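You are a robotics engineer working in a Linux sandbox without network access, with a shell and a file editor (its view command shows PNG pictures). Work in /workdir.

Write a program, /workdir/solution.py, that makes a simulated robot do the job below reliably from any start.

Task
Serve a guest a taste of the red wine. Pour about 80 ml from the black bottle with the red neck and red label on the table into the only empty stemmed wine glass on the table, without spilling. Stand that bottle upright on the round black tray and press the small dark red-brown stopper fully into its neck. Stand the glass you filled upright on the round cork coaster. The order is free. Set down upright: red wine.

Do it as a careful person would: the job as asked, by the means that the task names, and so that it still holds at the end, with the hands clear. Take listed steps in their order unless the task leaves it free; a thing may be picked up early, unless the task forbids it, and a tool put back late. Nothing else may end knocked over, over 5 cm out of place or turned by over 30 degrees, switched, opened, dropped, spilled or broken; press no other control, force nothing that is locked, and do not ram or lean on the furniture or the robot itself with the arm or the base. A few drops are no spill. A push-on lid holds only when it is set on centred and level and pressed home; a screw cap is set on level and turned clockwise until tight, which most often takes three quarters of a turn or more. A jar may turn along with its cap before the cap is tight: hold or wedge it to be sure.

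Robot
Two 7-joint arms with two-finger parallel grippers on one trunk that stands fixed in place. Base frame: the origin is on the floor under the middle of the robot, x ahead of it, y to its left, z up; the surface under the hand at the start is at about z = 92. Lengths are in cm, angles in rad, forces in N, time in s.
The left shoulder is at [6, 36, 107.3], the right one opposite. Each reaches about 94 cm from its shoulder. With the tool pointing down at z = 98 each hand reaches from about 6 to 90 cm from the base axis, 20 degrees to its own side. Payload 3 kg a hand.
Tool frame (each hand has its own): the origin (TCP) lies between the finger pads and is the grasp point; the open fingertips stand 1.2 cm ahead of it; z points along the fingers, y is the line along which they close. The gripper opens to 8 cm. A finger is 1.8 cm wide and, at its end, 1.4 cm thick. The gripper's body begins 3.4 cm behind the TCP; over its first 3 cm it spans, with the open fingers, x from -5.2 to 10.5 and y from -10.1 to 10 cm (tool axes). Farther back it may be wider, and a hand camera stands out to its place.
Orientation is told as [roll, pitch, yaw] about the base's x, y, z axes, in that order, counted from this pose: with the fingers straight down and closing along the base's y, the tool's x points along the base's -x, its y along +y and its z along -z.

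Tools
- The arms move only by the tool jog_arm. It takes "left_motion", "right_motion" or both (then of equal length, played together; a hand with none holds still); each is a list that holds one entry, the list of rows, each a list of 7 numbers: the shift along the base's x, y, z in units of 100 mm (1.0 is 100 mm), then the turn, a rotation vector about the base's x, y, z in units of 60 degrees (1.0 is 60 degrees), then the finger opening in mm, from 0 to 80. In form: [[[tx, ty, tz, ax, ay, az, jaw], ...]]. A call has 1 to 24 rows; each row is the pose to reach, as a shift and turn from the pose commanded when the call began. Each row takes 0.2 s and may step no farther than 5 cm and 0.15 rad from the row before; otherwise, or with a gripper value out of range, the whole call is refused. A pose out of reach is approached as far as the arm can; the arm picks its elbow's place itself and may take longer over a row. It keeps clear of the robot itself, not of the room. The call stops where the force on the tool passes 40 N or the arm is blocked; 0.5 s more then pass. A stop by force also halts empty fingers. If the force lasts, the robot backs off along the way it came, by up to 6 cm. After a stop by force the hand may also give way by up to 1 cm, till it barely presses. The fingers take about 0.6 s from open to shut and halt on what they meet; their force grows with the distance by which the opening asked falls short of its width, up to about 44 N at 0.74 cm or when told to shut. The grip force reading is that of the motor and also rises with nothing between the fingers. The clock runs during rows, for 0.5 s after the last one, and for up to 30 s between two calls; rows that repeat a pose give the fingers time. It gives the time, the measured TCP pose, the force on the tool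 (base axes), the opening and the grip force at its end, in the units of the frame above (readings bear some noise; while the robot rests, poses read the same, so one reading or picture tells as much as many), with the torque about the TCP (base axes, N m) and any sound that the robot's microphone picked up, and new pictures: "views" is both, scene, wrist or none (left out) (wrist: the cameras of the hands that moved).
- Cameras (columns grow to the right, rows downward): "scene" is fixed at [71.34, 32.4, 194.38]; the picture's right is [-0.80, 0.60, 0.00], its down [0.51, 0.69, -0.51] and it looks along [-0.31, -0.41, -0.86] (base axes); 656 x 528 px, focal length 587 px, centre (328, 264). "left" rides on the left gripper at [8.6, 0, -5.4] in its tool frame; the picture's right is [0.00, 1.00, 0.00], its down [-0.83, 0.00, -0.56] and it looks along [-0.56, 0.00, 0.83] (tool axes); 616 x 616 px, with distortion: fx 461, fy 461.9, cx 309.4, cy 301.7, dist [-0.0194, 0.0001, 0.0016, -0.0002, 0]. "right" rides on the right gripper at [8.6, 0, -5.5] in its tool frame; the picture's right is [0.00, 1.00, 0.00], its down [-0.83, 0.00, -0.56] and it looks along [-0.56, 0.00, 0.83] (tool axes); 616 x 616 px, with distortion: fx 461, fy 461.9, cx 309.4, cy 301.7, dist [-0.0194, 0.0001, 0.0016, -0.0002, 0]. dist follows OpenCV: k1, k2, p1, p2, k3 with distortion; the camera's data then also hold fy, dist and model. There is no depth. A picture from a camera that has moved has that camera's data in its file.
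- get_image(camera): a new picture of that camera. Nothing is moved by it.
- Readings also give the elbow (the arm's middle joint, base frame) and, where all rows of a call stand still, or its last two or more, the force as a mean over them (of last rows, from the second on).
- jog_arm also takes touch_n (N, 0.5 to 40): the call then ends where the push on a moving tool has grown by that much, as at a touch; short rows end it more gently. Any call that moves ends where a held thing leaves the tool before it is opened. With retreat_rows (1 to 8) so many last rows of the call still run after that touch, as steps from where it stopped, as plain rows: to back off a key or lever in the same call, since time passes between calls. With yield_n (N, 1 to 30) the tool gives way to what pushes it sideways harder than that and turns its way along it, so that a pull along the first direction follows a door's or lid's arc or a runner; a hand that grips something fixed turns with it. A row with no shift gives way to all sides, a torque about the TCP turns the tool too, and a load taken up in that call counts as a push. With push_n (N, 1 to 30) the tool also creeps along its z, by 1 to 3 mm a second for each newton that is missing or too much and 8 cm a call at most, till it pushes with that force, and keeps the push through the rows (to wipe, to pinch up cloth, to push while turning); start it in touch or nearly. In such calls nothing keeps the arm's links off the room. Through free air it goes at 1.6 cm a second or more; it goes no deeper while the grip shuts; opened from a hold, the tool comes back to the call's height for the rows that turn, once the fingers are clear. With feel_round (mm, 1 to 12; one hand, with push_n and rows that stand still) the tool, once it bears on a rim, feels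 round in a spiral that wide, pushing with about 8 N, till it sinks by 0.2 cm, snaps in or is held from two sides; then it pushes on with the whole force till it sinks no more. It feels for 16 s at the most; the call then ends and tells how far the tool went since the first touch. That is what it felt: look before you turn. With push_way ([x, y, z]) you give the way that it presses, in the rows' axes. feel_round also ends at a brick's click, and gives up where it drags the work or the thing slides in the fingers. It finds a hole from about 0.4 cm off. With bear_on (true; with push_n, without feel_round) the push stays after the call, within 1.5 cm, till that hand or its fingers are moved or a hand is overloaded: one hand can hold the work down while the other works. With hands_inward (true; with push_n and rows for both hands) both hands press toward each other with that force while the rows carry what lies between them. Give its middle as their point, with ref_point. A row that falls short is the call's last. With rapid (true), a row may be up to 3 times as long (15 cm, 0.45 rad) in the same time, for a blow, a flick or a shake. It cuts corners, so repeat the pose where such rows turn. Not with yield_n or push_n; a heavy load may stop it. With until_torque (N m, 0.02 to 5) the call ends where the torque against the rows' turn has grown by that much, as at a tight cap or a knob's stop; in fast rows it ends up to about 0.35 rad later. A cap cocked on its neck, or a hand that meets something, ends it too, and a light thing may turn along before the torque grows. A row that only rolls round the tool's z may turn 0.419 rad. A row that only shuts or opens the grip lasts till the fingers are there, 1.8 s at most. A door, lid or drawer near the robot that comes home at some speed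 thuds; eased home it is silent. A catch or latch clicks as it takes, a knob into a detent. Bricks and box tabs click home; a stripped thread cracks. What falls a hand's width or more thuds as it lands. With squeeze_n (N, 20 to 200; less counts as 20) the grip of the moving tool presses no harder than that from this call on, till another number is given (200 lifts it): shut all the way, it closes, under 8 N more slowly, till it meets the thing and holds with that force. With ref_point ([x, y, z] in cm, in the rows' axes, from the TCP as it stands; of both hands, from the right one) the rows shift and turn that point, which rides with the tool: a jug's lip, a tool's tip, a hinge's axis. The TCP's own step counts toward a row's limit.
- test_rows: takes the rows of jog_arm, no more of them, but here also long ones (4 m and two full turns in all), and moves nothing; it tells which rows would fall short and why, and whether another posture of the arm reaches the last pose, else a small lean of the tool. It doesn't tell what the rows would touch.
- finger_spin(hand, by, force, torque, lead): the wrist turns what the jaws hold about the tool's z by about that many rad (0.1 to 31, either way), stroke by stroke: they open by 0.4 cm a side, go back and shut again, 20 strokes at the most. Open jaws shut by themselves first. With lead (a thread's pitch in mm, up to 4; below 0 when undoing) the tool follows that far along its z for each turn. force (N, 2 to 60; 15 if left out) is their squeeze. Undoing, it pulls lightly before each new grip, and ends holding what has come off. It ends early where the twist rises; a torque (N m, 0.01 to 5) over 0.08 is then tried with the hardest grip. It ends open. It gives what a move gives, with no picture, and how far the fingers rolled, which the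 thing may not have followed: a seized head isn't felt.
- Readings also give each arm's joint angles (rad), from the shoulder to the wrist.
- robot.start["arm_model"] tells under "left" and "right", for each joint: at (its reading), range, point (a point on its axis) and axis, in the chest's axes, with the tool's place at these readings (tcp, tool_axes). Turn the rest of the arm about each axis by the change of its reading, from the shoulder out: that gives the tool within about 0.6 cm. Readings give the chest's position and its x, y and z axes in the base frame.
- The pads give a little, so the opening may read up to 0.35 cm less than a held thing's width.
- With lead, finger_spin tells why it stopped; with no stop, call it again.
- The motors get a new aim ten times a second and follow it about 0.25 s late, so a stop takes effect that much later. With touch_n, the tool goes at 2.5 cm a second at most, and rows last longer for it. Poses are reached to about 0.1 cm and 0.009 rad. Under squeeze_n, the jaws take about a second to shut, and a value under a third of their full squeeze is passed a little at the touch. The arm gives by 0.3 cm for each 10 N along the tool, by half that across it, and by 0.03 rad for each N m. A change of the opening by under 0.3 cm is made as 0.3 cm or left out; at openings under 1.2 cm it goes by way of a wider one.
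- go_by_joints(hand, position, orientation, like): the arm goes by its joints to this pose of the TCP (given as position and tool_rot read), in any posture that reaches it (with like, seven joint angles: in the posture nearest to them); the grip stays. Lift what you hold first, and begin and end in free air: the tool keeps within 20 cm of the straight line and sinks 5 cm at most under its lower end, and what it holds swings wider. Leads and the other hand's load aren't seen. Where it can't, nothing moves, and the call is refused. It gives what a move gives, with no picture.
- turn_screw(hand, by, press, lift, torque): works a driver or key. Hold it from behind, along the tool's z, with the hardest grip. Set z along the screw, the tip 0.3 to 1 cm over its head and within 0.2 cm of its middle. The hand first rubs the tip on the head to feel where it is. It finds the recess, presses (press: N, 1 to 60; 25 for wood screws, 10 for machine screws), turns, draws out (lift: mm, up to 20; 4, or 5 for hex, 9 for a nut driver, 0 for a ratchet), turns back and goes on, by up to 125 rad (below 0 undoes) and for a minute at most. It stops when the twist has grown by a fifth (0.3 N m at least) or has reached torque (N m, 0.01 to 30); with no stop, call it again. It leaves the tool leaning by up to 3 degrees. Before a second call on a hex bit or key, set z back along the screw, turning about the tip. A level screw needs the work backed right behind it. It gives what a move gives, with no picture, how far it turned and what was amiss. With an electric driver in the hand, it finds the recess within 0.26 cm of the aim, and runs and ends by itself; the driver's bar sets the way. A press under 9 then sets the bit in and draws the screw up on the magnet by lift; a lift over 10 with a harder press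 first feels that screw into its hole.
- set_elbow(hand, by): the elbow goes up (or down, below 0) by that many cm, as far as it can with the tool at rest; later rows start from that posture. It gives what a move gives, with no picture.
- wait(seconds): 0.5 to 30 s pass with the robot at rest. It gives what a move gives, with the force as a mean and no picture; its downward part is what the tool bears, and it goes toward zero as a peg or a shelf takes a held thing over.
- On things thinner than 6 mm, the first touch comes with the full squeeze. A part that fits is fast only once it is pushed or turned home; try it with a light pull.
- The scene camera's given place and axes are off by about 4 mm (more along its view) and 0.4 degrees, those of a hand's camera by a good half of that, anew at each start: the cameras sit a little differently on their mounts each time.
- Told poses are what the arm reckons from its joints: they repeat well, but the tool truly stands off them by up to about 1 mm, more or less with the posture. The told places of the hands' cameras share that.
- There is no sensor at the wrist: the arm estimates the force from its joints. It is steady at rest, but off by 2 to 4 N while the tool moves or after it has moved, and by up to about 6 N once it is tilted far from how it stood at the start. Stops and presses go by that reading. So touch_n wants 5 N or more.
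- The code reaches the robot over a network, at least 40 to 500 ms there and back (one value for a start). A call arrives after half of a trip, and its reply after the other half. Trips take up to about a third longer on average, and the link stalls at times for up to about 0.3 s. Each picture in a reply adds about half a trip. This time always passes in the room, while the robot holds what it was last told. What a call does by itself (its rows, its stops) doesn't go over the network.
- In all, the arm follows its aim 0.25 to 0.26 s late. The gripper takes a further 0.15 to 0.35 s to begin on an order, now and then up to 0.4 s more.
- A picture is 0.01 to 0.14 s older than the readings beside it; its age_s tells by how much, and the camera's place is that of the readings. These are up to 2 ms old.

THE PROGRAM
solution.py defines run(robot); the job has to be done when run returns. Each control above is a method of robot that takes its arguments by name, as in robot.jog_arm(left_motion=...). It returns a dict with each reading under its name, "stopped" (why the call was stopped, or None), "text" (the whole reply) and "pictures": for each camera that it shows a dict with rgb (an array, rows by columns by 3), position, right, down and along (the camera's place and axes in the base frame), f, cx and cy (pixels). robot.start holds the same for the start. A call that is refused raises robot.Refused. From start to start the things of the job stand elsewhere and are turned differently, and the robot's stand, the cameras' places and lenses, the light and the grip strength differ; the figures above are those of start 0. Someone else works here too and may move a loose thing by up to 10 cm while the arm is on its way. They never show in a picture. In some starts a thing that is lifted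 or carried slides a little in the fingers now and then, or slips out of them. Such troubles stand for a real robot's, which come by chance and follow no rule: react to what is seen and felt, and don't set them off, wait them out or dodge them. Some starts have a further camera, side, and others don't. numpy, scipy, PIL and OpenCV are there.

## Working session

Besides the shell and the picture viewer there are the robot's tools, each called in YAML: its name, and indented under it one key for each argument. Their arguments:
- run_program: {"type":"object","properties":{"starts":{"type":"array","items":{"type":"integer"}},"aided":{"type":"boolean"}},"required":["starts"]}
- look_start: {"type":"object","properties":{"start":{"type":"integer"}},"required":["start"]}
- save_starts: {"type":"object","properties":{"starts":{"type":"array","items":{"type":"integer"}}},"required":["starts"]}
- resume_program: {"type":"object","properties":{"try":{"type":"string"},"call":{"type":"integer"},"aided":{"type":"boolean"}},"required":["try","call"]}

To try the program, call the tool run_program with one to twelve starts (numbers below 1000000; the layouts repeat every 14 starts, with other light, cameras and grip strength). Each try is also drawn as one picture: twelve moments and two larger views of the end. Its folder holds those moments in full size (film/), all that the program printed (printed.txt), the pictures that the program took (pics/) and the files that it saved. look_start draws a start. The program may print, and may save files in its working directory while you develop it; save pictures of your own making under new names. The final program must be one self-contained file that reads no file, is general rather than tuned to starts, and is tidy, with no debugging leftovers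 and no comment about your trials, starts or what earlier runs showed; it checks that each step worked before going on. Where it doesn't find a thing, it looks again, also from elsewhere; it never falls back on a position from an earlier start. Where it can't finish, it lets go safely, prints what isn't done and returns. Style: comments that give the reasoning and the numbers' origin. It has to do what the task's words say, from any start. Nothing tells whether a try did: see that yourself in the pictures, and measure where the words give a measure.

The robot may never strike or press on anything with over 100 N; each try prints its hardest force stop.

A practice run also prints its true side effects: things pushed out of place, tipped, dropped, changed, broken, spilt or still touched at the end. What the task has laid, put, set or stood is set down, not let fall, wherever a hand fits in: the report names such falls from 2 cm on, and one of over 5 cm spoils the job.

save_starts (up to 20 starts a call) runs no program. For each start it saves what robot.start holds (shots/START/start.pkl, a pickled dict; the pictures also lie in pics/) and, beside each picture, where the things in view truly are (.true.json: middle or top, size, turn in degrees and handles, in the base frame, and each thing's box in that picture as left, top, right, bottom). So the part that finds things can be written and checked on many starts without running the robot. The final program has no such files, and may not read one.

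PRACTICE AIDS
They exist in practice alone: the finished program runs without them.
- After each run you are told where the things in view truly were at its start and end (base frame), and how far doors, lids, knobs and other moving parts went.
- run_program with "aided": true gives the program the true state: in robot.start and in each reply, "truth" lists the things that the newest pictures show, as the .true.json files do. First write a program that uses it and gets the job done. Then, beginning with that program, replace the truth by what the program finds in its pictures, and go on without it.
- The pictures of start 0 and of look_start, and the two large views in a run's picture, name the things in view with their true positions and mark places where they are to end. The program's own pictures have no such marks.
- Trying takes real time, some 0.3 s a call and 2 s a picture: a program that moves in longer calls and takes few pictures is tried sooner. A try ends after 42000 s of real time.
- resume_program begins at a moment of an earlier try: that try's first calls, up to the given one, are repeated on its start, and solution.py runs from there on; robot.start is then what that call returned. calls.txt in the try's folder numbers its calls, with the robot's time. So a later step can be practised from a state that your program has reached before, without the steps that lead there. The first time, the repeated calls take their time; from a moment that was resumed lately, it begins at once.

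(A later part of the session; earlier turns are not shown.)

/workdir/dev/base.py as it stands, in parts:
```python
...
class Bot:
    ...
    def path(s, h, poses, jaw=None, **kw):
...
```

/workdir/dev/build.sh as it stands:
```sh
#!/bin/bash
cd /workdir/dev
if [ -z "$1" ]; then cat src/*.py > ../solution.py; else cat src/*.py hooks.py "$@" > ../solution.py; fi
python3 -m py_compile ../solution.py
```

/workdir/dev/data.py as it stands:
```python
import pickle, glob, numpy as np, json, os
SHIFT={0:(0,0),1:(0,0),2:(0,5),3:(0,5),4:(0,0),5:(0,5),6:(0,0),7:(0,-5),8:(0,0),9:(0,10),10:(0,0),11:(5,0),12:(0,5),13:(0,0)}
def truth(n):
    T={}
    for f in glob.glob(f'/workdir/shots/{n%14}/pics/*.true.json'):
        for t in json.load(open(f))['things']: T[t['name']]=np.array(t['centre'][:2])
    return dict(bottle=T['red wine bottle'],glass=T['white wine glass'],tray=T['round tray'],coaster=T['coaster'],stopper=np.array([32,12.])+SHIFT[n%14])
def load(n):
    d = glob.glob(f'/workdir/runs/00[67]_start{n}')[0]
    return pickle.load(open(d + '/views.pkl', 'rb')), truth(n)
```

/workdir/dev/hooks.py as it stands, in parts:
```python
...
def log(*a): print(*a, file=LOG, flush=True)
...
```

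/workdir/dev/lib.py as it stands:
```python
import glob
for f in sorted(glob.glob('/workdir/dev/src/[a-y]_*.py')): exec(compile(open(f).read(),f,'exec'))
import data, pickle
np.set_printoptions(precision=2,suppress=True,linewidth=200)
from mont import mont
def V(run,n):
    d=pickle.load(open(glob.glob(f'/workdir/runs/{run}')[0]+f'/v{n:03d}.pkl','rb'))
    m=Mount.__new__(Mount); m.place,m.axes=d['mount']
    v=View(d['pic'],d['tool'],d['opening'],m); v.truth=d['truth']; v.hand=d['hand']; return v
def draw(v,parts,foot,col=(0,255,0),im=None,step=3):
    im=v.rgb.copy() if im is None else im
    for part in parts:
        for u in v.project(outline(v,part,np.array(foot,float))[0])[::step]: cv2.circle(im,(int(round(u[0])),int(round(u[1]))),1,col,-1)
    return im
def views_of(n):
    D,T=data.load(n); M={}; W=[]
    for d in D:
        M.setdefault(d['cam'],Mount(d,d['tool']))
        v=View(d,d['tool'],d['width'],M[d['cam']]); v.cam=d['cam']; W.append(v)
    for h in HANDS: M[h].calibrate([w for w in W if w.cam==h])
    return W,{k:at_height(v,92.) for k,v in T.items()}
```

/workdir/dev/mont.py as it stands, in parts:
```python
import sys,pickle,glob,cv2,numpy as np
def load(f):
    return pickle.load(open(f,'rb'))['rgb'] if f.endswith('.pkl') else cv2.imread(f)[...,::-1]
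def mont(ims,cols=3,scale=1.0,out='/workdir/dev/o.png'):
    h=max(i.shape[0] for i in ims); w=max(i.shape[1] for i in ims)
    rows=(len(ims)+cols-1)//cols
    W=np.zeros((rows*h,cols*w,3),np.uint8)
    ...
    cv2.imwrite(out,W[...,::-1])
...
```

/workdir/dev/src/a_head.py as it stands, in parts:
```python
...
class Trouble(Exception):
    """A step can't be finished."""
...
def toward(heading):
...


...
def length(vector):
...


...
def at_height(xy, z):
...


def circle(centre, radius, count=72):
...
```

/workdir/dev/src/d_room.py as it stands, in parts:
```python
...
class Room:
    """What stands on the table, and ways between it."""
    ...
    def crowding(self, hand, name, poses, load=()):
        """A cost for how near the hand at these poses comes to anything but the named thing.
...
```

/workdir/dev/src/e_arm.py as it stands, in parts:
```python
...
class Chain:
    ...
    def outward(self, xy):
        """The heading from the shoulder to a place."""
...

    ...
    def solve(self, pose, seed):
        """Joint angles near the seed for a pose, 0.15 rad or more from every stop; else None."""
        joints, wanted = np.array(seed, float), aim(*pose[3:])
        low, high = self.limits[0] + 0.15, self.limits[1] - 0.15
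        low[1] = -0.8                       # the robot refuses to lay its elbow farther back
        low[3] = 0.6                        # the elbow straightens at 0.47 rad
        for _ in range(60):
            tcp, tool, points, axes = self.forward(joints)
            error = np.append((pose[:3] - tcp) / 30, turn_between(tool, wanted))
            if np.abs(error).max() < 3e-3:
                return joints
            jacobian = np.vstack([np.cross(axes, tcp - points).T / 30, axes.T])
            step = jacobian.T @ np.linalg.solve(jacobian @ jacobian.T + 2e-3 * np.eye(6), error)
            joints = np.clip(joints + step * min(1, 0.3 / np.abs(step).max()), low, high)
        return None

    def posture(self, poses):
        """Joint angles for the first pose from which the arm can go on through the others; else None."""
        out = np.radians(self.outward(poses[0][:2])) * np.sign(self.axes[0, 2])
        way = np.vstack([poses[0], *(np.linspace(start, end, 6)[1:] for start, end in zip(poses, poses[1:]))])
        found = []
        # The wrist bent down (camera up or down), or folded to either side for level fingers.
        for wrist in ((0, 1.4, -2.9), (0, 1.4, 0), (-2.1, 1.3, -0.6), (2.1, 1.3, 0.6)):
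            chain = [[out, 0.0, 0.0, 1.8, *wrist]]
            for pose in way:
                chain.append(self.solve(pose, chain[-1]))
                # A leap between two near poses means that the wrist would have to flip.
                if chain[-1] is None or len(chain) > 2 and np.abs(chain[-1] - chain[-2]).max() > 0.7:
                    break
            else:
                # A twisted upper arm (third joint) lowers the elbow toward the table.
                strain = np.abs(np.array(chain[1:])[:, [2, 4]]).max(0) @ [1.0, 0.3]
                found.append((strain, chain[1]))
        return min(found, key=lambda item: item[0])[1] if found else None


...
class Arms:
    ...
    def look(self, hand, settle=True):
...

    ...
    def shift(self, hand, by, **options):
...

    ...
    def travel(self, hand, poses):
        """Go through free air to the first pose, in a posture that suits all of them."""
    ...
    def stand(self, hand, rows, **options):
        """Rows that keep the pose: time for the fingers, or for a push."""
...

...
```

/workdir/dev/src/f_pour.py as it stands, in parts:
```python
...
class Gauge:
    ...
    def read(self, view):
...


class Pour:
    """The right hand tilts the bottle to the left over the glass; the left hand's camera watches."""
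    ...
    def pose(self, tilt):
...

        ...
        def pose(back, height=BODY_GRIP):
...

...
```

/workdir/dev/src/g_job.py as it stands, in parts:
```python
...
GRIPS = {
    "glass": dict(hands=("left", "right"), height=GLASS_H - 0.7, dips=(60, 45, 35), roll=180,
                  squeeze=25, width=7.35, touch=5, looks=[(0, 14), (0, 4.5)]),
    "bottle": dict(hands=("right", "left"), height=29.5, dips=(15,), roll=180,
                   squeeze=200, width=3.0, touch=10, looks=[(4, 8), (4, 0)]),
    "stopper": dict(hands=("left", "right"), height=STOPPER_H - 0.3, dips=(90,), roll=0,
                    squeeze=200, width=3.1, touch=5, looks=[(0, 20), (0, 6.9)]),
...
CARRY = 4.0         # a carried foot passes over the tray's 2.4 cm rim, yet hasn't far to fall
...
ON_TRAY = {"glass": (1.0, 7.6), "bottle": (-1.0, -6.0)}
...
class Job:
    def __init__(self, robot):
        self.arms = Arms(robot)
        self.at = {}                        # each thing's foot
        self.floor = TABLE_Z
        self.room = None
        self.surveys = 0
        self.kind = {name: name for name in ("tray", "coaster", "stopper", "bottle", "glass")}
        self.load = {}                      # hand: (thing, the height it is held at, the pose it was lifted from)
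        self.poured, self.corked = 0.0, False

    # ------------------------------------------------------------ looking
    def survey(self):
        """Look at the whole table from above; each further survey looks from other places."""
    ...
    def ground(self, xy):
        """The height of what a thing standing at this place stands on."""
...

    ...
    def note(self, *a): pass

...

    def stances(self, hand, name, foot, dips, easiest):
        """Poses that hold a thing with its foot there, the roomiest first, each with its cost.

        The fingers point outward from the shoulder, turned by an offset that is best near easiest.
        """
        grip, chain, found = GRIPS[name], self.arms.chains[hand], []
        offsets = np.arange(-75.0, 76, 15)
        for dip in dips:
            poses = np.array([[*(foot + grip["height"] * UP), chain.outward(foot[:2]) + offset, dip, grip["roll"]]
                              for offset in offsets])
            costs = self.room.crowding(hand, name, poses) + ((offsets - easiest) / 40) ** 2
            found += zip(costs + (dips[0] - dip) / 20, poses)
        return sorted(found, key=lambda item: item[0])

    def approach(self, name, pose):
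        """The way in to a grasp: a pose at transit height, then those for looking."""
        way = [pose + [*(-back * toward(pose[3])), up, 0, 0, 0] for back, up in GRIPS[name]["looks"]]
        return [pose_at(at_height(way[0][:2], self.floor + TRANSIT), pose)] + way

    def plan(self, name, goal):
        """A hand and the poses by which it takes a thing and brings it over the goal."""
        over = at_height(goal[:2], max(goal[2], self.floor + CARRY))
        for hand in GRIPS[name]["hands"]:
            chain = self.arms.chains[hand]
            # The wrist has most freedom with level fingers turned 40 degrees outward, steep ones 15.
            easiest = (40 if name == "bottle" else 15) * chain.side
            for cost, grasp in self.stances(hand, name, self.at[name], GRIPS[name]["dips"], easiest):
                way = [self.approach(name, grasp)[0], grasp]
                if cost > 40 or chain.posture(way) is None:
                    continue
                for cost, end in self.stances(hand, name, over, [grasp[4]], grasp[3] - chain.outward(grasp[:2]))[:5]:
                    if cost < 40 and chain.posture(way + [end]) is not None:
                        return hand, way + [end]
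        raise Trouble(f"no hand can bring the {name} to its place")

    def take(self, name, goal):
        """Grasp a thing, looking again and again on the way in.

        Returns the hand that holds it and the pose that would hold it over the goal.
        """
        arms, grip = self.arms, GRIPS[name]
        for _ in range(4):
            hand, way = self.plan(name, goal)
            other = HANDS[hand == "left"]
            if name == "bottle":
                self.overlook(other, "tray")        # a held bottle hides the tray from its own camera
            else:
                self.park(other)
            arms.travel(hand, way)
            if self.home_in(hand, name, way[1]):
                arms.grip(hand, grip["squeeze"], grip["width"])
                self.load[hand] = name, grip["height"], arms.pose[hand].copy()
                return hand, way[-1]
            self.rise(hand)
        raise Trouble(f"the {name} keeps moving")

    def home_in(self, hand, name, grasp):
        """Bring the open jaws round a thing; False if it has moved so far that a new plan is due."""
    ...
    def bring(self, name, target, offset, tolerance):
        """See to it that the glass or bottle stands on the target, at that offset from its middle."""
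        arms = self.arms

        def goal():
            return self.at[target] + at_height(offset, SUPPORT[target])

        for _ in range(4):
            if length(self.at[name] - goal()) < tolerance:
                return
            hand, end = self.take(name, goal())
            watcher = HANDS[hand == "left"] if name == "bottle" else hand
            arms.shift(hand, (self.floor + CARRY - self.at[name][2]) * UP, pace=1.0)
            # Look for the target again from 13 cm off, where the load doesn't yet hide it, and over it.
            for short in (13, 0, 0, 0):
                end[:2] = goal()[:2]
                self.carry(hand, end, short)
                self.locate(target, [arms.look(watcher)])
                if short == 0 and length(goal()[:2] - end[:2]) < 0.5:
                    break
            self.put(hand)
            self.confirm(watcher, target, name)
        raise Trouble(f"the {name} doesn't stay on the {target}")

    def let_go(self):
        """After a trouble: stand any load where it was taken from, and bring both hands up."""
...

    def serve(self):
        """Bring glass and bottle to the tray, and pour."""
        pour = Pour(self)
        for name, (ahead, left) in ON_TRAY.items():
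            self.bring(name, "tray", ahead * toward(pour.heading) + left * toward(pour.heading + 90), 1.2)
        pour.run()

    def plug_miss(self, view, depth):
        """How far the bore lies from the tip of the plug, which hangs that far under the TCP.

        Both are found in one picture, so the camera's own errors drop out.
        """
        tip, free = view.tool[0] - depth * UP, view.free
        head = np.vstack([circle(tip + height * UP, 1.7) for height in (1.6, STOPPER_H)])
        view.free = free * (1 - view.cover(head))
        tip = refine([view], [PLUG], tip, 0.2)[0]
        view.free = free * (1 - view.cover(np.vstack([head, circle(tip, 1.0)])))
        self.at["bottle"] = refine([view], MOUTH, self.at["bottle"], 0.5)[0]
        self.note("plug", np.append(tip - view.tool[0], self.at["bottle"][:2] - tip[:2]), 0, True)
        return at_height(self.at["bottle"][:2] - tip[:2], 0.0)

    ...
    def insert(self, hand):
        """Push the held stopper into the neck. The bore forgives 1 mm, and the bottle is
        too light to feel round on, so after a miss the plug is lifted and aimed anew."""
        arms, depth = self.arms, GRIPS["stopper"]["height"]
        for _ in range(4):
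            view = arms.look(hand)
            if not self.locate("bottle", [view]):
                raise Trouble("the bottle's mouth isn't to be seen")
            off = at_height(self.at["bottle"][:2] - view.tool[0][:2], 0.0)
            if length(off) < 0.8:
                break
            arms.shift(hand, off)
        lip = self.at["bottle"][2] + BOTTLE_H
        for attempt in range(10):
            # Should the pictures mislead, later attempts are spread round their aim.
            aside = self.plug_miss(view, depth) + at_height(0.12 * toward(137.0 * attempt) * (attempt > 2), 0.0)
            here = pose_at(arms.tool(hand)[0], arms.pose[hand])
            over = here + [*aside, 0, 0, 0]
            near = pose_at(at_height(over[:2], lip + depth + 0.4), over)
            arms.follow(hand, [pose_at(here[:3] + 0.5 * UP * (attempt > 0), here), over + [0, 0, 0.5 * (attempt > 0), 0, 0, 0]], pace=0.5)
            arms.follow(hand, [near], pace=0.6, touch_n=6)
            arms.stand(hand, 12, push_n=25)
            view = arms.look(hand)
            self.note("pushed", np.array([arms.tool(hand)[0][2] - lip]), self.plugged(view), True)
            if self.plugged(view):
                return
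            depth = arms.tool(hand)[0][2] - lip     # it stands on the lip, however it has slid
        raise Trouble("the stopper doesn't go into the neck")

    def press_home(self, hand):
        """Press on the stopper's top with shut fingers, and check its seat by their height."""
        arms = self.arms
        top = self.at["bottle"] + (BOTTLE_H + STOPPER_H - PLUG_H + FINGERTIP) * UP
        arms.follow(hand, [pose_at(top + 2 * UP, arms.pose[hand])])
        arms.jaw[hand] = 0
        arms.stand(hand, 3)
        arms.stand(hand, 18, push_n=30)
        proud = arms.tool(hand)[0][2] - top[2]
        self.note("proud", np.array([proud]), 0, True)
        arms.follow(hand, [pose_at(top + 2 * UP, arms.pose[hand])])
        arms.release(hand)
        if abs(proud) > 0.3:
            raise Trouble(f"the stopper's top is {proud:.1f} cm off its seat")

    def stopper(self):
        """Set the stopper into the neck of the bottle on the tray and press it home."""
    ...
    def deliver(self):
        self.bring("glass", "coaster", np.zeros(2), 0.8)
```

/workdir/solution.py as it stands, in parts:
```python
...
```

```bash
cd /workdir/dev; python3 - <<'EOF'
import re
def sub(f,a,b,n=1):
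    s=open(f).read(); assert s.count(a)>=1,(f,a); open(f,'w').write(s.replace(a,b) if n==0 else s.replace(a,b,n))
sub('src/e_arm.py',"np.abs(chain[-1] - chain[-2]).max() > 0.7","np.abs(chain[-1] - chain[-2])[2::2].max() > 0.7")
sub('src/g_job.py',"dips=(90,), roll=0","dips=(90, 80, 100, 70), roll=0")
sub('src/g_job.py',"costs + (dips[0] - dip) / 20","costs + abs(dips[0] - dip) / 20")
sub('src/g_job.py',"arms.stand(hand, 12, push_n=25)","arms.stand(hand, 12, push_n=25, push_way=[0, 0, -1])")
sub('src/g_job.py',"arms.stand(hand, 18, push_n=30)","arms.stand(hand, 18, push_n=30, push_way=[0, 0, -1])")
EOF
cat > t25.py <<'EOF'
from lib import *
import time,sys
s=pickle.load(open('../shots/0/start.pkl','rb'))
class Rb: start=s
R=pickle.load(open('rooms.pkl','rb'))
for n,(D,T) in R.items():
    if sys.argv[1:] and str(n) not in sys.argv[1:]: continue
    j=Job(Rb); j.at=dict(T); j.room=Room.__new__(Room); j.room.at=j.at; j.room.floor=92.; j.room.distance=D; j.room.shoulders={h:j.arms.chains[h].shoulder for h in HANDS}
    p=Pour(j); o=f'{n:2d}'
    def P(name,goal):
        t=time.time()
        try: h,w=j.plan(name,goal)
        except Trouble: return ' | NONE'
        c=j.arms.chains[h]; q=c.posture(w)
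        j.at[name]=goal
        return f' | {h[0]} d{w[1][4]:.0f} {w[1][3]-c.outward(w[1][:2]):3.0f}>{w[2][3]-c.outward(w[2][:2]):3.0f} q3{q[2]:4.1f} q5{q[4]:4.1f} c{j.room.crowding(h,name,w[1][None])[0]:4.1f} {time.time()-t:.1f}s'
    for name,(a,l) in ON_TRAY.items(): o+=P(name,T['tray']+at_height(a*toward(p.heading)+l*toward(p.heading+90),.4))
    o+=P('stopper',j.at['bottle']+36.8*UP); j.at['stopper']=j.at['bottle']*[0,0,1]; o+=P('glass',T['coaster']+.6*UP); o+=P('bottle',T['tray']+.4*UP); print(o)
EOF
python3 t25.py
```

```text
 0 | l d35 -15>-15 q3 1.0 q5-0.1 c 1.2 0.4s | r d15 -45>-45 q3 0.1 q5-1.3 c 0.0 0.1s | l d90  15> 15 q3 0.0 q5 0.0 c 0.0 0.1s | l d60 -15>  0 q3-0.1 q5 0.1 c 0.0 0.4s | r d15 -45>-45 q3 0.1 q5-1.3 c 0.0 0.1s
 1 | l d35  15> 15 q3 0.1 q5-0.4 c 0.0 0.1s | r d15 -45>-45 q3 0.1 q5-1.3 c 0.0 0.1s | l d90  15> 15 q3 0.0 q5 0.0 c 0.0 0.1s | l d60 -15>  0 q3-0.1 q5 0.1 c 0.0 0.2s | r d15 -45>-45 q3 0.1 q5-1.3 c 0.0 0.1s
 2 | l d45   0>  0 q3-0.0 q5-0.0 c 0.3 0.1s | r d15 -45>-45 q3 0.1 q5-1.3 c 0.0 0.1s | l d100  15> 15 q3-0.0 q5 0.0 c 0.0 0.4s | l d60 -15>-15 q3-0.1 q5 0.1 c 0.0 0.2s | r d15 -45>-45 q3 0.1 q5-1.3 c 0.0 0.1s
 3 | l d45  15> 15 q3 0.0 q5-0.3 c 0.0 0.3s | r d15 -60>-60 q3 0.1 q5-1.3 c 1.8 0.1s | l d100  15> 15 q3-0.0 q5 0.0 c 0.0 0.4s | l d60 -15> 15 q3-0.1 q5 0.1 c 0.0 0.1s | r d15 -45>-45 q3 0.1 q5-1.3 c 0.0 0.1s
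 4 | l d45  15> 15 q3 0.2 q5-0.4 c 0.0 0.4s | r d15 -45>-45 q3 0.1 q5-1.3 c 0.0 0.2s | l d90  15> 15 q3 0.0 q5 0.0 c 0.0 0.1s | l d60 -15>  0 q3-0.1 q5 0.1 c 0.0 0.1s | r d15 -45>-45 q3 0.1 q5-1.3 c 0.0 0.1s
 5 | l d60  15> 15 q3 0.0 q5-0.2 c 0.0 0.1s | r d15 -15>-15 q3 0.1 q5-1.1 c 3.4 0.1s | l d100  30> 30 q3-0.0 q5 0.1 c 0.9 0.1s | l d35   0> 75 q3-0.5 q5-0.7 c 0.2 1.6s | r d15 -45>-45 q3 0.1 q5-1.3 c 0.0 0.1s
 6 | l d60  15> 15 q3 0.0 q5-0.2 c 0.0 0.1s | r d15 -45>-45 q3 0.1 q5-1.3 c 0.0 0.1s | l d90  15> 15 q3 0.0 q5 0.0 c 0.0 0.1s | l d60 -15>-15 q3-0.1 q5 0.1 c 0.0 0.2s | r d15 -45>-45 q3 0.1 q5-1.3 c 0.0 0.1s
 7 | l d45  15> 15 q3 0.2 q5-0.4 c 0.0 0.3s | r d15 -30>-30 q3-0.0 q5-1.2 c 0.6 0.1s | l d90  15> 15 q3 0.1 q5 0.0 c 0.0 0.1s | l d60 -15>  0 q3-0.8 q5 0.0 c 0.5 0.3s | r d15 -45>-45 q3 0.1 q5-1.3 c 0.0 0.1s
 8 | l d45  15> 15 q3 0.1 q5-0.3 c 0.0 0.3s | r d15 -45>-45 q3 0.1 q5-1.3 c 0.0 0.1s | l d90  15> 15 q3 0.0 q5 0.0 c 0.0 0.1s | l d60 -15>  0 q3-0.1 q5 0.1 c 0.0 0.4s | r d15 -45>-45 q3 0.1 q5-1.3 c 0.0 0.1s
 9 | l d45  15> 15 q3 0.0 q5-0.3 c 0.3 0.1s | r d15  15> 15 q3 1.0 q5-0.1 c 0.8 0.1s | l d100  15> 15 q3-0.0 q5 0.0 c 0.0 0.3s | l d60 -15> 30 q3-0.6 q5-0.3 c 0.3 0.5s | r d15 -45>-45 q3 0.1 q5-1.3 c 0.0 0.2s
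10 | l d45   0>  0 q3 0.0 q5-0.0 c 1.0 0.3s | r d15 -45>-45 q3 0.1 q5-1.3 c 0.0 0.1s | l d90  15> 15 q3 0.0 q5 0.0 c 0.0 0.1s | l d60 -15>-15 q3-0.1 q5 0.1 c 0.0 0.2s | r d15 -45>-45 q3 0.1 q5-1.3 c 0.0 0.1s
11 | l d35  15> 15 q3 0.3 q5-0.5 c 0.0 0.3s | r d15 -45>-45 q3 0.1 q5-1.3 c 0.0 0.2s | l d90  15> 15 q3 0.0 q5 0.0 c 0.0 0.1s | l d60 -15> 15 q3-0.1 q5 0.1 c 0.1 0.2s | r d15 -45>-45 q3 0.1 q5-1.3 c 0.0 0.1s
12 | l d60  15> 15 q3 0.0 q5-0.2 c 0.0 0.1s | r d15 -45>-45 q3 0.1 q5-1.3 c 0.0 0.1s | l d100  15> 15 q3-0.0 q5 0.0 c 0.0 0.3s | l d60 -15>-15 q3-0.6 q5-0.4 c 0.0 0.2s | r d15 -45>-45 q3 0.1 q5-1.3 c 0.0 0.1s
13 | l d35  15> 15 q3 0.2 q5-0.5 c 0.0 0.5s | r d15 -45>-45 q3 0.1 q5-1.3 c 0.3 0.1s | l d90  15> 15 q3 0.0 q5 0.0 c 0.0 0.1s | l d60 -15>  0 q3-0.1 q5 0.1 c 0.0 0.3s | r d15 -45>-45 q3 0.1 q5-1.3 c 0.0 0.1s
```

```bash
cd /workdir/dev; python3 - <<'EOF'
def sub(f,a,b,n=1):
    s=open(f).read(); assert s.count(a)>=1,(f,a); open(f,'w').write(s.replace(a,b) if n==0 else s.replace(a,b,n))
sub('src/g_job.py',"dips=(60, 45, 35)","dips=(60, 75, 45, 35)")
EOF
python3 t25.py 0 5 7 9 12; python3 - <<'EOF'
import sys; sys.path.insert(0,'/workdir/dev')
import os; os.chdir('/workdir/dev')
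from lib import *
R=pickle.load(open('rooms.pkl','rb'))
ims=[]
for n in (0,5,9):
    D,T=R[n]
    im=np.dstack([np.clip(D[:,:,z]*25,0,255) for z in (28,20,10)]).astype(np.uint8)[::-1,::-1].copy()
    im=cv2.resize(im,None,fx=5,fy=5,interpolation=cv2.INTER_NEAREST)
    for k,v in T.items(): cv2.circle(im,(int((AREA[3]-v[1])*5),int((AREA[1]-v[0])*5)),{'tray':72,'coaster':25,'stopper':8}.get(k,20),(255,0,0),1)
    ims.append(im)
mont(ims,3)
EOF
```

```text
 0 | l d35 -15>-15 q3 1.0 q5-0.1 c 1.2 0.5s | r d15 -45>-45 q3 0.1 q5-1.3 c 0.0 0.1s | l d90  15> 15 q3 0.0 q5 0.0 c 0.0 0.1s | l d60 -15>  0 q3-0.1 q5 0.1 c 0.0 0.4s | r d15 -45>-45 q3 0.1 q5-1.3 c 0.0 0.1s
 5 | l d60  15> 15 q3 0.0 q5-0.2 c 0.0 0.1s | r d15 -15>-15 q3 0.1 q5-1.1 c 3.4 0.1s | l d100  30> 30 q3-0.0 q5 0.1 c 0.9 0.1s | l d35   0> 75 q3-0.5 q5-0.7 c 0.2 1.6s | r d15 -45>-45 q3 0.1 q5-1.3 c 0.0 0.1s
 7 | l d45  15> 15 q3 0.2 q5-0.4 c 0.0 0.4s | r d15 -30>-30 q3-0.0 q5-1.2 c 0.6 0.1s | l d90  15> 15 q3 0.1 q5 0.0 c 0.0 0.1s | l d60 -15>  0 q3-0.8 q5 0.0 c 0.5 0.3s | r d15 -45>-45 q3 0.1 q5-1.3 c 0.0 0.1s
 9 | l d45  15> 15 q3 0.0 q5-0.3 c 0.3 0.1s | r d15  15> 15 q3 1.0 q5-0.1 c 0.8 0.2s | l d100  15> 15 q3-0.0 q5 0.0 c 0.0 0.3s | l d60 -15> 30 q3-0.6 q5-0.3 c 0.3 0.5s | r d15 -45>-45 q3 0.1 q5-1.3 c 0.0 0.2s
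12 | l d60  15> 15 q3 0.0 q5-0.2 c 0.0 0.1s | r d15 -45>-45 q3 0.1 q5-1.3 c 0.0 0.1s | l d100  15> 15 q3-0.0 q5 0.0 c 0.0 0.3s | l d60 -15>-15 q3-0.6 q5-0.4 c 0.0 0.2s | r d15 -45>-45 q3 0.1 q5-1.3 c 0.0 0.1s
```

View /workdir/dev/o.png

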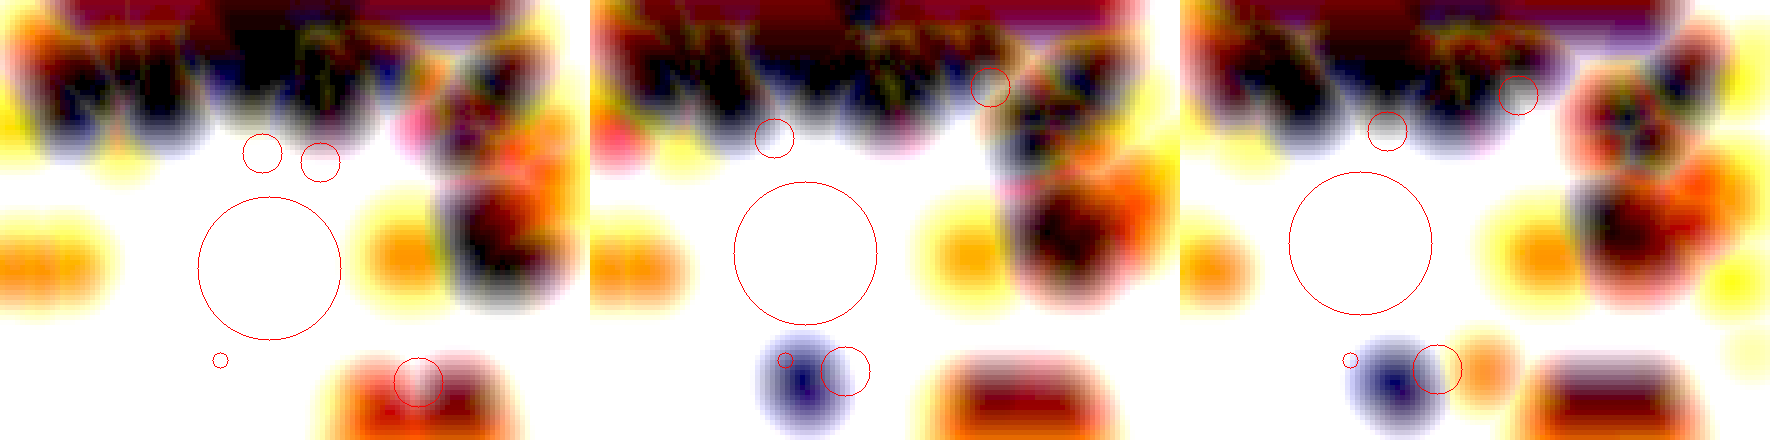

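```bash
cd /workdir/dev; cat > t28.py <<'EOF'
from lib import *
s=pickle.load(open('../shots/0/start.pkl','rb'))
class Rb: start=s
R=pickle.load(open('rooms.pkl','rb'))
def job(n):
    D,T=R[n]
    j=Job(Rb); j.at=dict(T); j.room=Room.__new__(Room); j.room.at=j.at; j.room.floor=92.; j.room.distance=D; j.room.shoulders={h:j.arms.chains[h].shoulder for h in HANDS}
    return j,T
if __name__=='__main__':
  j,T=job(5); c=j.arms.chains['left']
  j.at['bottle']=T['tray']+[0,-6,0]
  for cost,p in j.stances('left','glass',T['coaster']+4*UP,[60,75],-15)[:14]:
    q=c.posture([p]); print(round(cost,1),p[4],round(p[3]-c.outward(p[:2])),q)
  j,T=job(9); c=j.arms.chains['right']
  for cost,p in j.stances('right','bottle',T['bottle'],[15],-40):
    q=c.posture([j.approach('bottle',p)[0],p]); print(round(cost,1),p[4],round(p[3]-c.outward(p[:2])),q, c.posture([p]))
EOF
python3 t28.py
```

```text
1.8 75.0 0 [ 0.94 -0.7  -0.02  2.55 -0.02  1.03 -3.13]
2.0 75.0 15 [ 0.92 -0.69  0.03  2.54 -0.07  1.04 -2.83]
2.5 75.0 -45 [ 0.29 -0.71  0.43  2.46  0.53  1.26  1.93]
2.6 75.0 -60 [ 0.71 -0.61  0.08  2.44  0.31  1.22  1.86]
2.6 75.0 -15 [ 0.97 -0.69 -0.07  2.54  0.03  1.04 -3.42]
2.7 60.0 0 None
2.8 60.0 -45 [ 0.66 -0.73  0.08  2.6   0.57  1.03  1.93]
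2.9 75.0 -30 [ 1.35 -0.74 -0.4   2.52 -0.18  1.08 -3.5 ]
3.2 60.0 15 None
3.6 60.0 -60 [ 0.7  -0.65  0.01  2.53  0.55  1.16  1.69]
3.7 60.0 -15 None
4.2 60.0 -30 None
4.8 75.0 30 [ 0.89 -0.68  0.07  2.52 -0.11  1.07 -2.54]
5.3 75.0 -75 [ 0.75 -0.56  0.04  2.4   0.29  1.28  1.62]
2.7 15.0 15 [-0.53  0.49  1.04  1.46 -0.07  0.13 -3.5 ] [0.35 0.5  0.01 1.36 1.67 0.2  1.42]
3.4 15.0 0 [ 0.26  0.3   0.04  1.49 -0.05  0.04 -3.1 ] [ 0.34  0.53 -0.09  1.56 -0.19 -0.26 -2.92]
3.5 15.0 30 [ 0.28  0.35 -0.1   1.26  1.22  0.66  1.86] [ 0.27  0.49 -0.02  1.38  1.56  0.55  1.43]
4.2 15.0 -15 [ 0.2   0.31  0.11  1.37 -1.04  0.31 -2.08] [ 0.25  0.5  -0.01  1.36 -1.67  0.2  -1.42]
5.9 15.0 45 [ 0.15  0.5  -0.07  1.02  1.27  1.03  1.8 ] [ 0.19  0.56 -0.02  1.27  1.45  0.88  1.45]
7.0 15.0 -30 [ 0.31  0.35  0.1   1.26 -1.22  0.66 -1.86] [ 0.32  0.49  0.02  1.38 -1.56  0.55 -1.43]
10.2 15.0 75 None None
10.6 15.0 -60 None [ 0.51  0.73 -0.02  1.   -1.33  1.21 -1.5 ]
10.7 15.0 -45 [ 0.44  0.5   0.07  1.01 -1.26  1.03 -1.8 ] [ 0.41  0.56  0.02  1.27 -1.45  0.88 -1.45]
11.9 15.0 60 None [0.09 0.73 0.02 1.01 1.33 1.21 1.5 ]
14.2 15.0 -75 None None
```

```bash
cd /workdir/dev; python3 - <<'EOF'
def sub(f,a,b,n=1):
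    s=open(f).read(); assert s.count(a)>=1,(f,a); open(f,'w').write(s.replace(a,b) if n==0 else s.replace(a,b,n))
sub('src/e_arm.py','''        low[3] = 0.6                        # the elbow straightens at 0.47 rad
''','''        low[3] = 0.6                        # the elbow straightens at 0.47 rad
        low[5] = 0.25                       # a straight wrist flips at the least turn
''')
s=open('src/g_job.py').read()
a=s.index('    def plan(self'); b=s.index('    def take(self')
s=s[:a]+'''    def plan(self, name, goal):
        """A hand and the poses by which it takes a thing and brings it over the goal."""
        over = at_height(goal[:2], max(goal[2], self.floor + CARRY))
        for hand in GRIPS[name]["hands"]:
            chain = self.arms.chains[hand]
            grasps, ends = self.stances(hand, name, self.at[name]), self.stances(hand, name, over)
            pairs = [(cost + more, grasp, end) for cost, grasp in grasps for more, end in ends if grasp[4] == end[4]]
            for _, grasp, end in sorted(pairs, key=lambda pair: pair[0])[:40]:
                way = [self.approach(name, grasp)[0], grasp, end]
                if chain.posture(way) is not None:
                    return hand, way
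        raise Trouble(f"no hand can bring the {name} to its place")

'''+s[b:]
a=s.index('    def stances(self'); b=s.index('    def approach(self')
s=s[:a]+'''    def stances(self, hand, name, foot):
        """The poses within reach that hold a thing with its foot there, each with its cost."""
        grip, chain, found = GRIPS[name], self.arms.chains[hand], []
        # The fingers point outward from the shoulder, turned by an offset. The wrist has
        # most freedom with level fingers turned by 40 degrees, and with steep ones by 15.
        offsets, easiest = np.arange(-60.0, 61, 15), (40 if name == "bottle" else 15) * chain.side
        for dip in grip["dips"]:
            poses = np.array([[*(foot + grip["height"] * UP), chain.outward(foot[:2]) + offset, dip, grip["roll"]]
                              for offset in offsets])
            costs = self.room.crowding(hand, name, poses) + ((offsets - easiest) / 40) ** 2 + abs(dip - grip["dips"][0]) / 30
            for failed in self.failed:
                costs += 3 * (length(poses - failed) < 8)
            found += [(cost, pose) for cost, pose in zip(costs, poses) if cost < 40 and chain.posture([pose]) is not None]
        return found

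'''+s[b:]
s=s.replace('''        self.poured, self.corked = 0.0, False
''','''        self.failed = []                    # grasps that came to nothing
        self.poured, self.corked = 0.0, False
''')
open('src/g_job.py','w').write(s)
EOF
python3 t25.py
```

```text
 0 | r d35 -45>-30 q3-0.0 q5-0.8 c14.3 6.0s | r d15 -45>-45 q3 0.1 q5-1.3 c 0.0 0.6s | l d90  15> 15 q3 0.0 q5 0.0 c 0.0 1.5s | l d60 -15>  0 q3-0.1 q5 0.1 c 0.0 1.8s | r d15 -45>-45 q3 0.1 q5-1.3 c 0.0 0.5s
 1 | l d45  15> 15 q3 0.0 q5-0.3 c 0.6 1.9s | r d15 -45>-45 q3 0.1 q5-1.3 c 0.0 0.6s | l d90  15> 15 q3 0.0 q5 0.0 c 0.0 1.4s | l d60 -15> 15 q3-0.1 q5 0.1 c 0.0 1.7s | r d15 -45>-45 q3 0.1 q5-1.3 c 0.0 0.5s
 2 | l d45  15> 15 q3 0.0 q5-0.3 c 0.5 1.9s | r d15 -45>-45 q3 0.1 q5-1.3 c 0.0 0.6s | l d100  15> 15 q3-0.0 q5 0.0 c 0.0 1.8s | l d60 -15> 15 q3-0.1 q5 0.1 c 0.0 1.7s | r d15 -45>-45 q3 0.1 q5-1.3 c 0.0 0.6s
 3 | l d45  15> 15 q3 0.0 q5-0.3 c 0.0 2.7s | r d15 -60>-45 q3 0.1 q5-1.3 c 1.8 0.6s | l d100  15> 15 q3-0.0 q5 0.0 c 0.0 1.9s | l d60 -15> 30 q3-0.1 q5 0.1 c 0.0 1.8s | r d15 -45>-45 q3 0.1 q5-1.3 c 0.0 0.6s
 4 | l d45  15> 15 q3 0.2 q5-0.4 c 0.0 2.9s | r d15 -45>-45 q3 0.1 q5-1.3 c 0.0 0.6s | l d90  15> 15 q3 0.0 q5 0.0 c 0.0 1.5s | l d60 -15> 15 q3-0.1 q5 0.1 c 0.0 1.9s | r d15 -45>-45 q3 0.1 q5-1.3 c 0.0 0.6s
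 5 | l d60  15> 15 q3 0.0 q5-0.2 c 0.0 1.9s | r d15 -45>-45 q3-0.0 q5-1.2 c 3.8 0.6s | l d100  30> 15 q3-0.0 q5 0.1 c 0.9 1.8s | l d75 -30> 15 q3-0.8 q5-0.1 c 0.0 2.1s | r d15 -45>-45 q3 0.1 q5-1.3 c 0.0 0.6s
 6 | l d60  15> 15 q3 0.0 q5-0.2 c 0.0 2.0s | r d15 -45>-45 q3 0.1 q5-1.3 c 0.0 0.6s | l d90  15> 15 q3 0.0 q5 0.0 c 0.0 1.5s | l d60 -15> 15 q3-0.1 q5 0.1 c 0.0 1.7s | r d15 -45>-45 q3 0.1 q5-1.3 c 0.0 0.5s
 7 | l d45  15> 15 q3 0.2 q5-0.4 c 0.0 3.0s | r d15 -30>-45 q3-0.0 q5-1.2 c 0.6 0.6s | l d90  15> 15 q3 0.1 q5 0.0 c 0.0 1.5s | l d75  60> 15 q3-0.0 q5-0.2 c 1.1 2.3s | r d15 -45>-45 q3 0.1 q5-1.3 c 0.0 0.6s
 8 | l d45  15> 15 q3 0.1 q5-0.3 c 0.0 2.9s | r d15 -45>-45 q3 0.1 q5-1.3 c 0.0 0.6s | l d90  15> 15 q3 0.0 q5 0.0 c 0.0 1.7s | l d60 -15>  0 q3-0.1 q5 0.1 c 0.0 1.9s | r d15 -45>-45 q3 0.1 q5-1.3 c 0.0 0.5s
 9 | l d45  15> 15 q3 0.0 q5-0.3 c 0.3 1.8s | r d15  30> 30 q3-0.1 q5 1.2 c 0.5 1.4s | l d100  15> 15 q3-0.0 q5 0.0 c 0.0 2.0s | l d75 -30> 15 q3-0.8 q5-0.1 c 0.0 1.9s | r d15 -45>-45 q3 0.1 q5-1.3 c 0.0 0.6s
10 | l d60   0> 15 q3 0.0 q5-0.0 c 3.1 2.6s | r d15 -45>-45 q3 0.1 q5-1.3 c 0.0 0.6s | l d90  15> 15 q3 0.0 q5 0.0 c 0.0 1.5s | l d60 -15> 15 q3-0.1 q5 0.1 c 0.0 1.8s | r d15 -45>-45 q3 0.1 q5-1.3 c 0.0 0.6s
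11 | l d35  15> 30 q3 0.3 q5-0.5 c 0.0 3.3s | r d15 -45>-45 q3 0.1 q5-1.3 c 0.0 0.6s | l d90  15> 15 q3 0.0 q5 0.0 c 0.0 1.2s | l d60 -15> 15 q3-0.1 q5 0.1 c 0.1 1.8s | r d15 -45>-45 q3 0.1 q5-1.3 c 0.0 0.6s
12 | l d60  15> 15 q3 0.0 q5-0.2 c 0.0 1.8s | r d15 -45>-45 q3 0.1 q5-1.3 c 0.0 0.5s | l d100  15> 15 q3-0.0 q5 0.0 c 0.0 1.8s | l d60 -15>  0 q3-0.1 q5 0.1 c 0.0 1.8s | r d15 -45>-45 q3 0.1 q5-1.3 c 0.0 0.5s
13 | r d60 -15>-15 q3-0.2 q5-0.1 c 0.0 4.8s | r d15 -45>-45 q3 0.1 q5-1.3 c 0.3 0.5s | l d90  15> 15 q3 0.0 q5 0.0 c 0.0 1.3s | l d60 -15> 15 q3-0.1 q5 0.1 c 0.0 1.7s | r d15 -45>-45 q3 0.1 q5-1.3 c 0.0 0.5s
```

```bash
cd /workdir/dev; python3 - <<'EOF'
def sub(f,a,b,n=1):
    s=open(f).read(); assert s.count(a)>=1,(f,a); open(f,'w').write(s.replace(a,b) if n==0 else s.replace(a,b,n))
s=open('src/g_job.py').read()
a=s.index('    def plan(self'); b=s.index('    def take(self')
s=s[:a]+'''    def plan(self, name, goal):
        """A hand and the poses by which it takes a thing and brings it over the goal."""
        over, plans = at_height(goal[:2], max(goal[2], self.floor + CARRY)), []
        for hand in GRIPS[name]["hands"]:
            grasps, ends = self.stances(hand, name, self.at[name]), self.stances(hand, name, over)
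            pairs = [(cost + more, grasp, end) for cost, grasp in grasps for more, end in ends if grasp[4] == end[4]]
            for cost, grasp, end in sorted(pairs, key=lambda pair: pair[0])[:40]:
                way = [self.approach(name, grasp)[0], grasp, end]
                if self.arms.chains[hand].posture(way) is not None:
                    plans.append((cost, hand, way))
                    break
            if plans and plans[0][0] < 8:       # roomy enough: the second hand needn't be asked
                break
        if not plans:
            raise Trouble(f"no hand can bring the {name} to its place")
        return min(plans, key=lambda plan: plan[0])[1:]

'''+s[b:]
a=s.index('    def serve(self'); b=s.index('    def plug_miss(self')
s=s[:a]+'''    def serve(self):
        """Bring glass and bottle to the tray, and pour."""
        pour = Pour(self)
        # The tall bottle would bar the glass's way; it goes first only if it crowds the glass.
        crowded = length(self.at["bottle"] - self.at["glass"]) < 17
        for name in ("bottle", "glass") if crowded else ("glass", "bottle"):
            ahead, left = ON_TRAY[name]
            self.bring(name, "tray", ahead * toward(pour.heading) + left * toward(pour.heading + 90), 1.2)
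        pour.run()

'''+s[b:]
s=s.replace('''            arms.travel(hand, way)
            if self.home_in(''','''            self.grasp = way[1]
            arms.travel(hand, way)
            if self.home_in(''')
s=s.replace('''        self.failed = []                    # grasps that came to nothing
''','''        self.grasp, self.failed = None, []  # the latest grasp planned, and those that came to nothing
''')
s=s.replace('''            arms.shift(hand, (self.floor + CARRY - self.at[name][2]) * UP, pace=1.0)
''','''            within = self.ground(self.at[name][:2]) == self.ground(goal()[:2]) and length(self.at[name] - goal()) < 13
            end[2] -= (CARRY - 2.0) * within        # no rim to get over
            arms.shift(hand, (end[2] - arms.pose[hand][2]) * UP, pace=1.0)
''')
s=s.replace('''        self.bring("glass", "coaster", np.zeros(2), 0.8)''','''        """Take the glass to the coaster, and give the bottle the middle of the tray."""
        self.bring("glass", "coaster", np.zeros(2), 0.8)
        self.bring("bottle", "tray", np.zeros(2), 2.0)
''')
open('src/g_job.py','w').write(s)
sub('t25.py',"for name,(a,l) in ON_TRAY.items(): o+=","for name,(a,l) in list(ON_TRAY.items())[::-1 if length(T['bottle']-T['glass'])<17 else 1]: o+=")
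EOF
python3 t25.py 0 10 13 7; cat > z2.py <<'EOF'

def dry(self, gauge): self.job.note('dry', np.array([gauge.read(self.arms.look('left'))]), gauge.weight.mean(), True); self.job.served = True
Pour.flow = dry
def run(robot):
    j = Job(robot); j.served = False
    for k in range(4):
        try:
            j.survey(); log('floor', j.floor, [m.place for m in j.arms.mounts.values()])
            if not j.served: log('STEP serve'); j.serve()
            if not j.corked: log('STEP stopper'); j.stopper()
            log('STEP deliver'); j.deliver()
            print('DONE', j.arms.readings['clock']); return
        except Trouble as t:
            print('TROUBLE', round(j.arms.readings['clock']), t); log('TROUBLE', t)
            if not isinstance(t, Slipped): return
            j.let_go()
        except Exception:
            import traceback; log(traceback.format_exc()); print(traceback.format_exc()[-600:]); return
EOF
./build.sh z2.py
```

```text
 0 | r d15 -45>-45 q3 0.1 q5-1.3 c 0.0 0.5s | l d60   0>  0 q3 0.0 q5-0.0 c 0.0 1.9s | l d90  15> 15 q3 0.0 q5 0.0 c 0.0 1.4s | l d60 -15>  0 q3-0.1 q5 0.1 c 0.0 1.8s | r d15 -45>-45 q3 0.1 q5-1.3 c 0.0 0.5s
 7 | l d45  15> 15 q3 0.2 q5-0.4 c 0.0 2.9s | r d15 -30>-45 q3-0.0 q5-1.2 c 0.6 0.6s | l d90  15> 15 q3 0.1 q5 0.0 c 0.0 1.3s | l d75  60> 15 q3-0.0 q5-0.2 c 1.1 2.2s | r d15 -45>-45 q3 0.1 q5-1.3 c 0.0 0.6s
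10 | r d15 -45>-45 q3 0.1 q5-1.3 c 0.0 0.6s | l d60  15>  0 q3 0.0 q5-0.2 c 0.0 1.8s | l d90  15> 15 q3 0.0 q5 0.0 c 0.0 1.4s | l d60 -15> 15 q3-0.1 q5 0.1 c 0.0 1.7s | r d15 -45>-45 q3 0.1 q5-1.3 c 0.0 0.5s
13 | r d60 -15>-15 q3-0.2 q5-0.1 c 0.0 5.0s | r d15 -45>-45 q3 0.1 q5-1.3 c 0.3 0.5s | l d90  15> 15 q3 0.0 q5 0.0 c 0.0 1.4s | l d60 -15> 15 q3-0.1 q5 0.1 c 0.0 1.8s | r d15 -45>-45 q3 0.1 q5-1.3 c 0.0 0.5s
```

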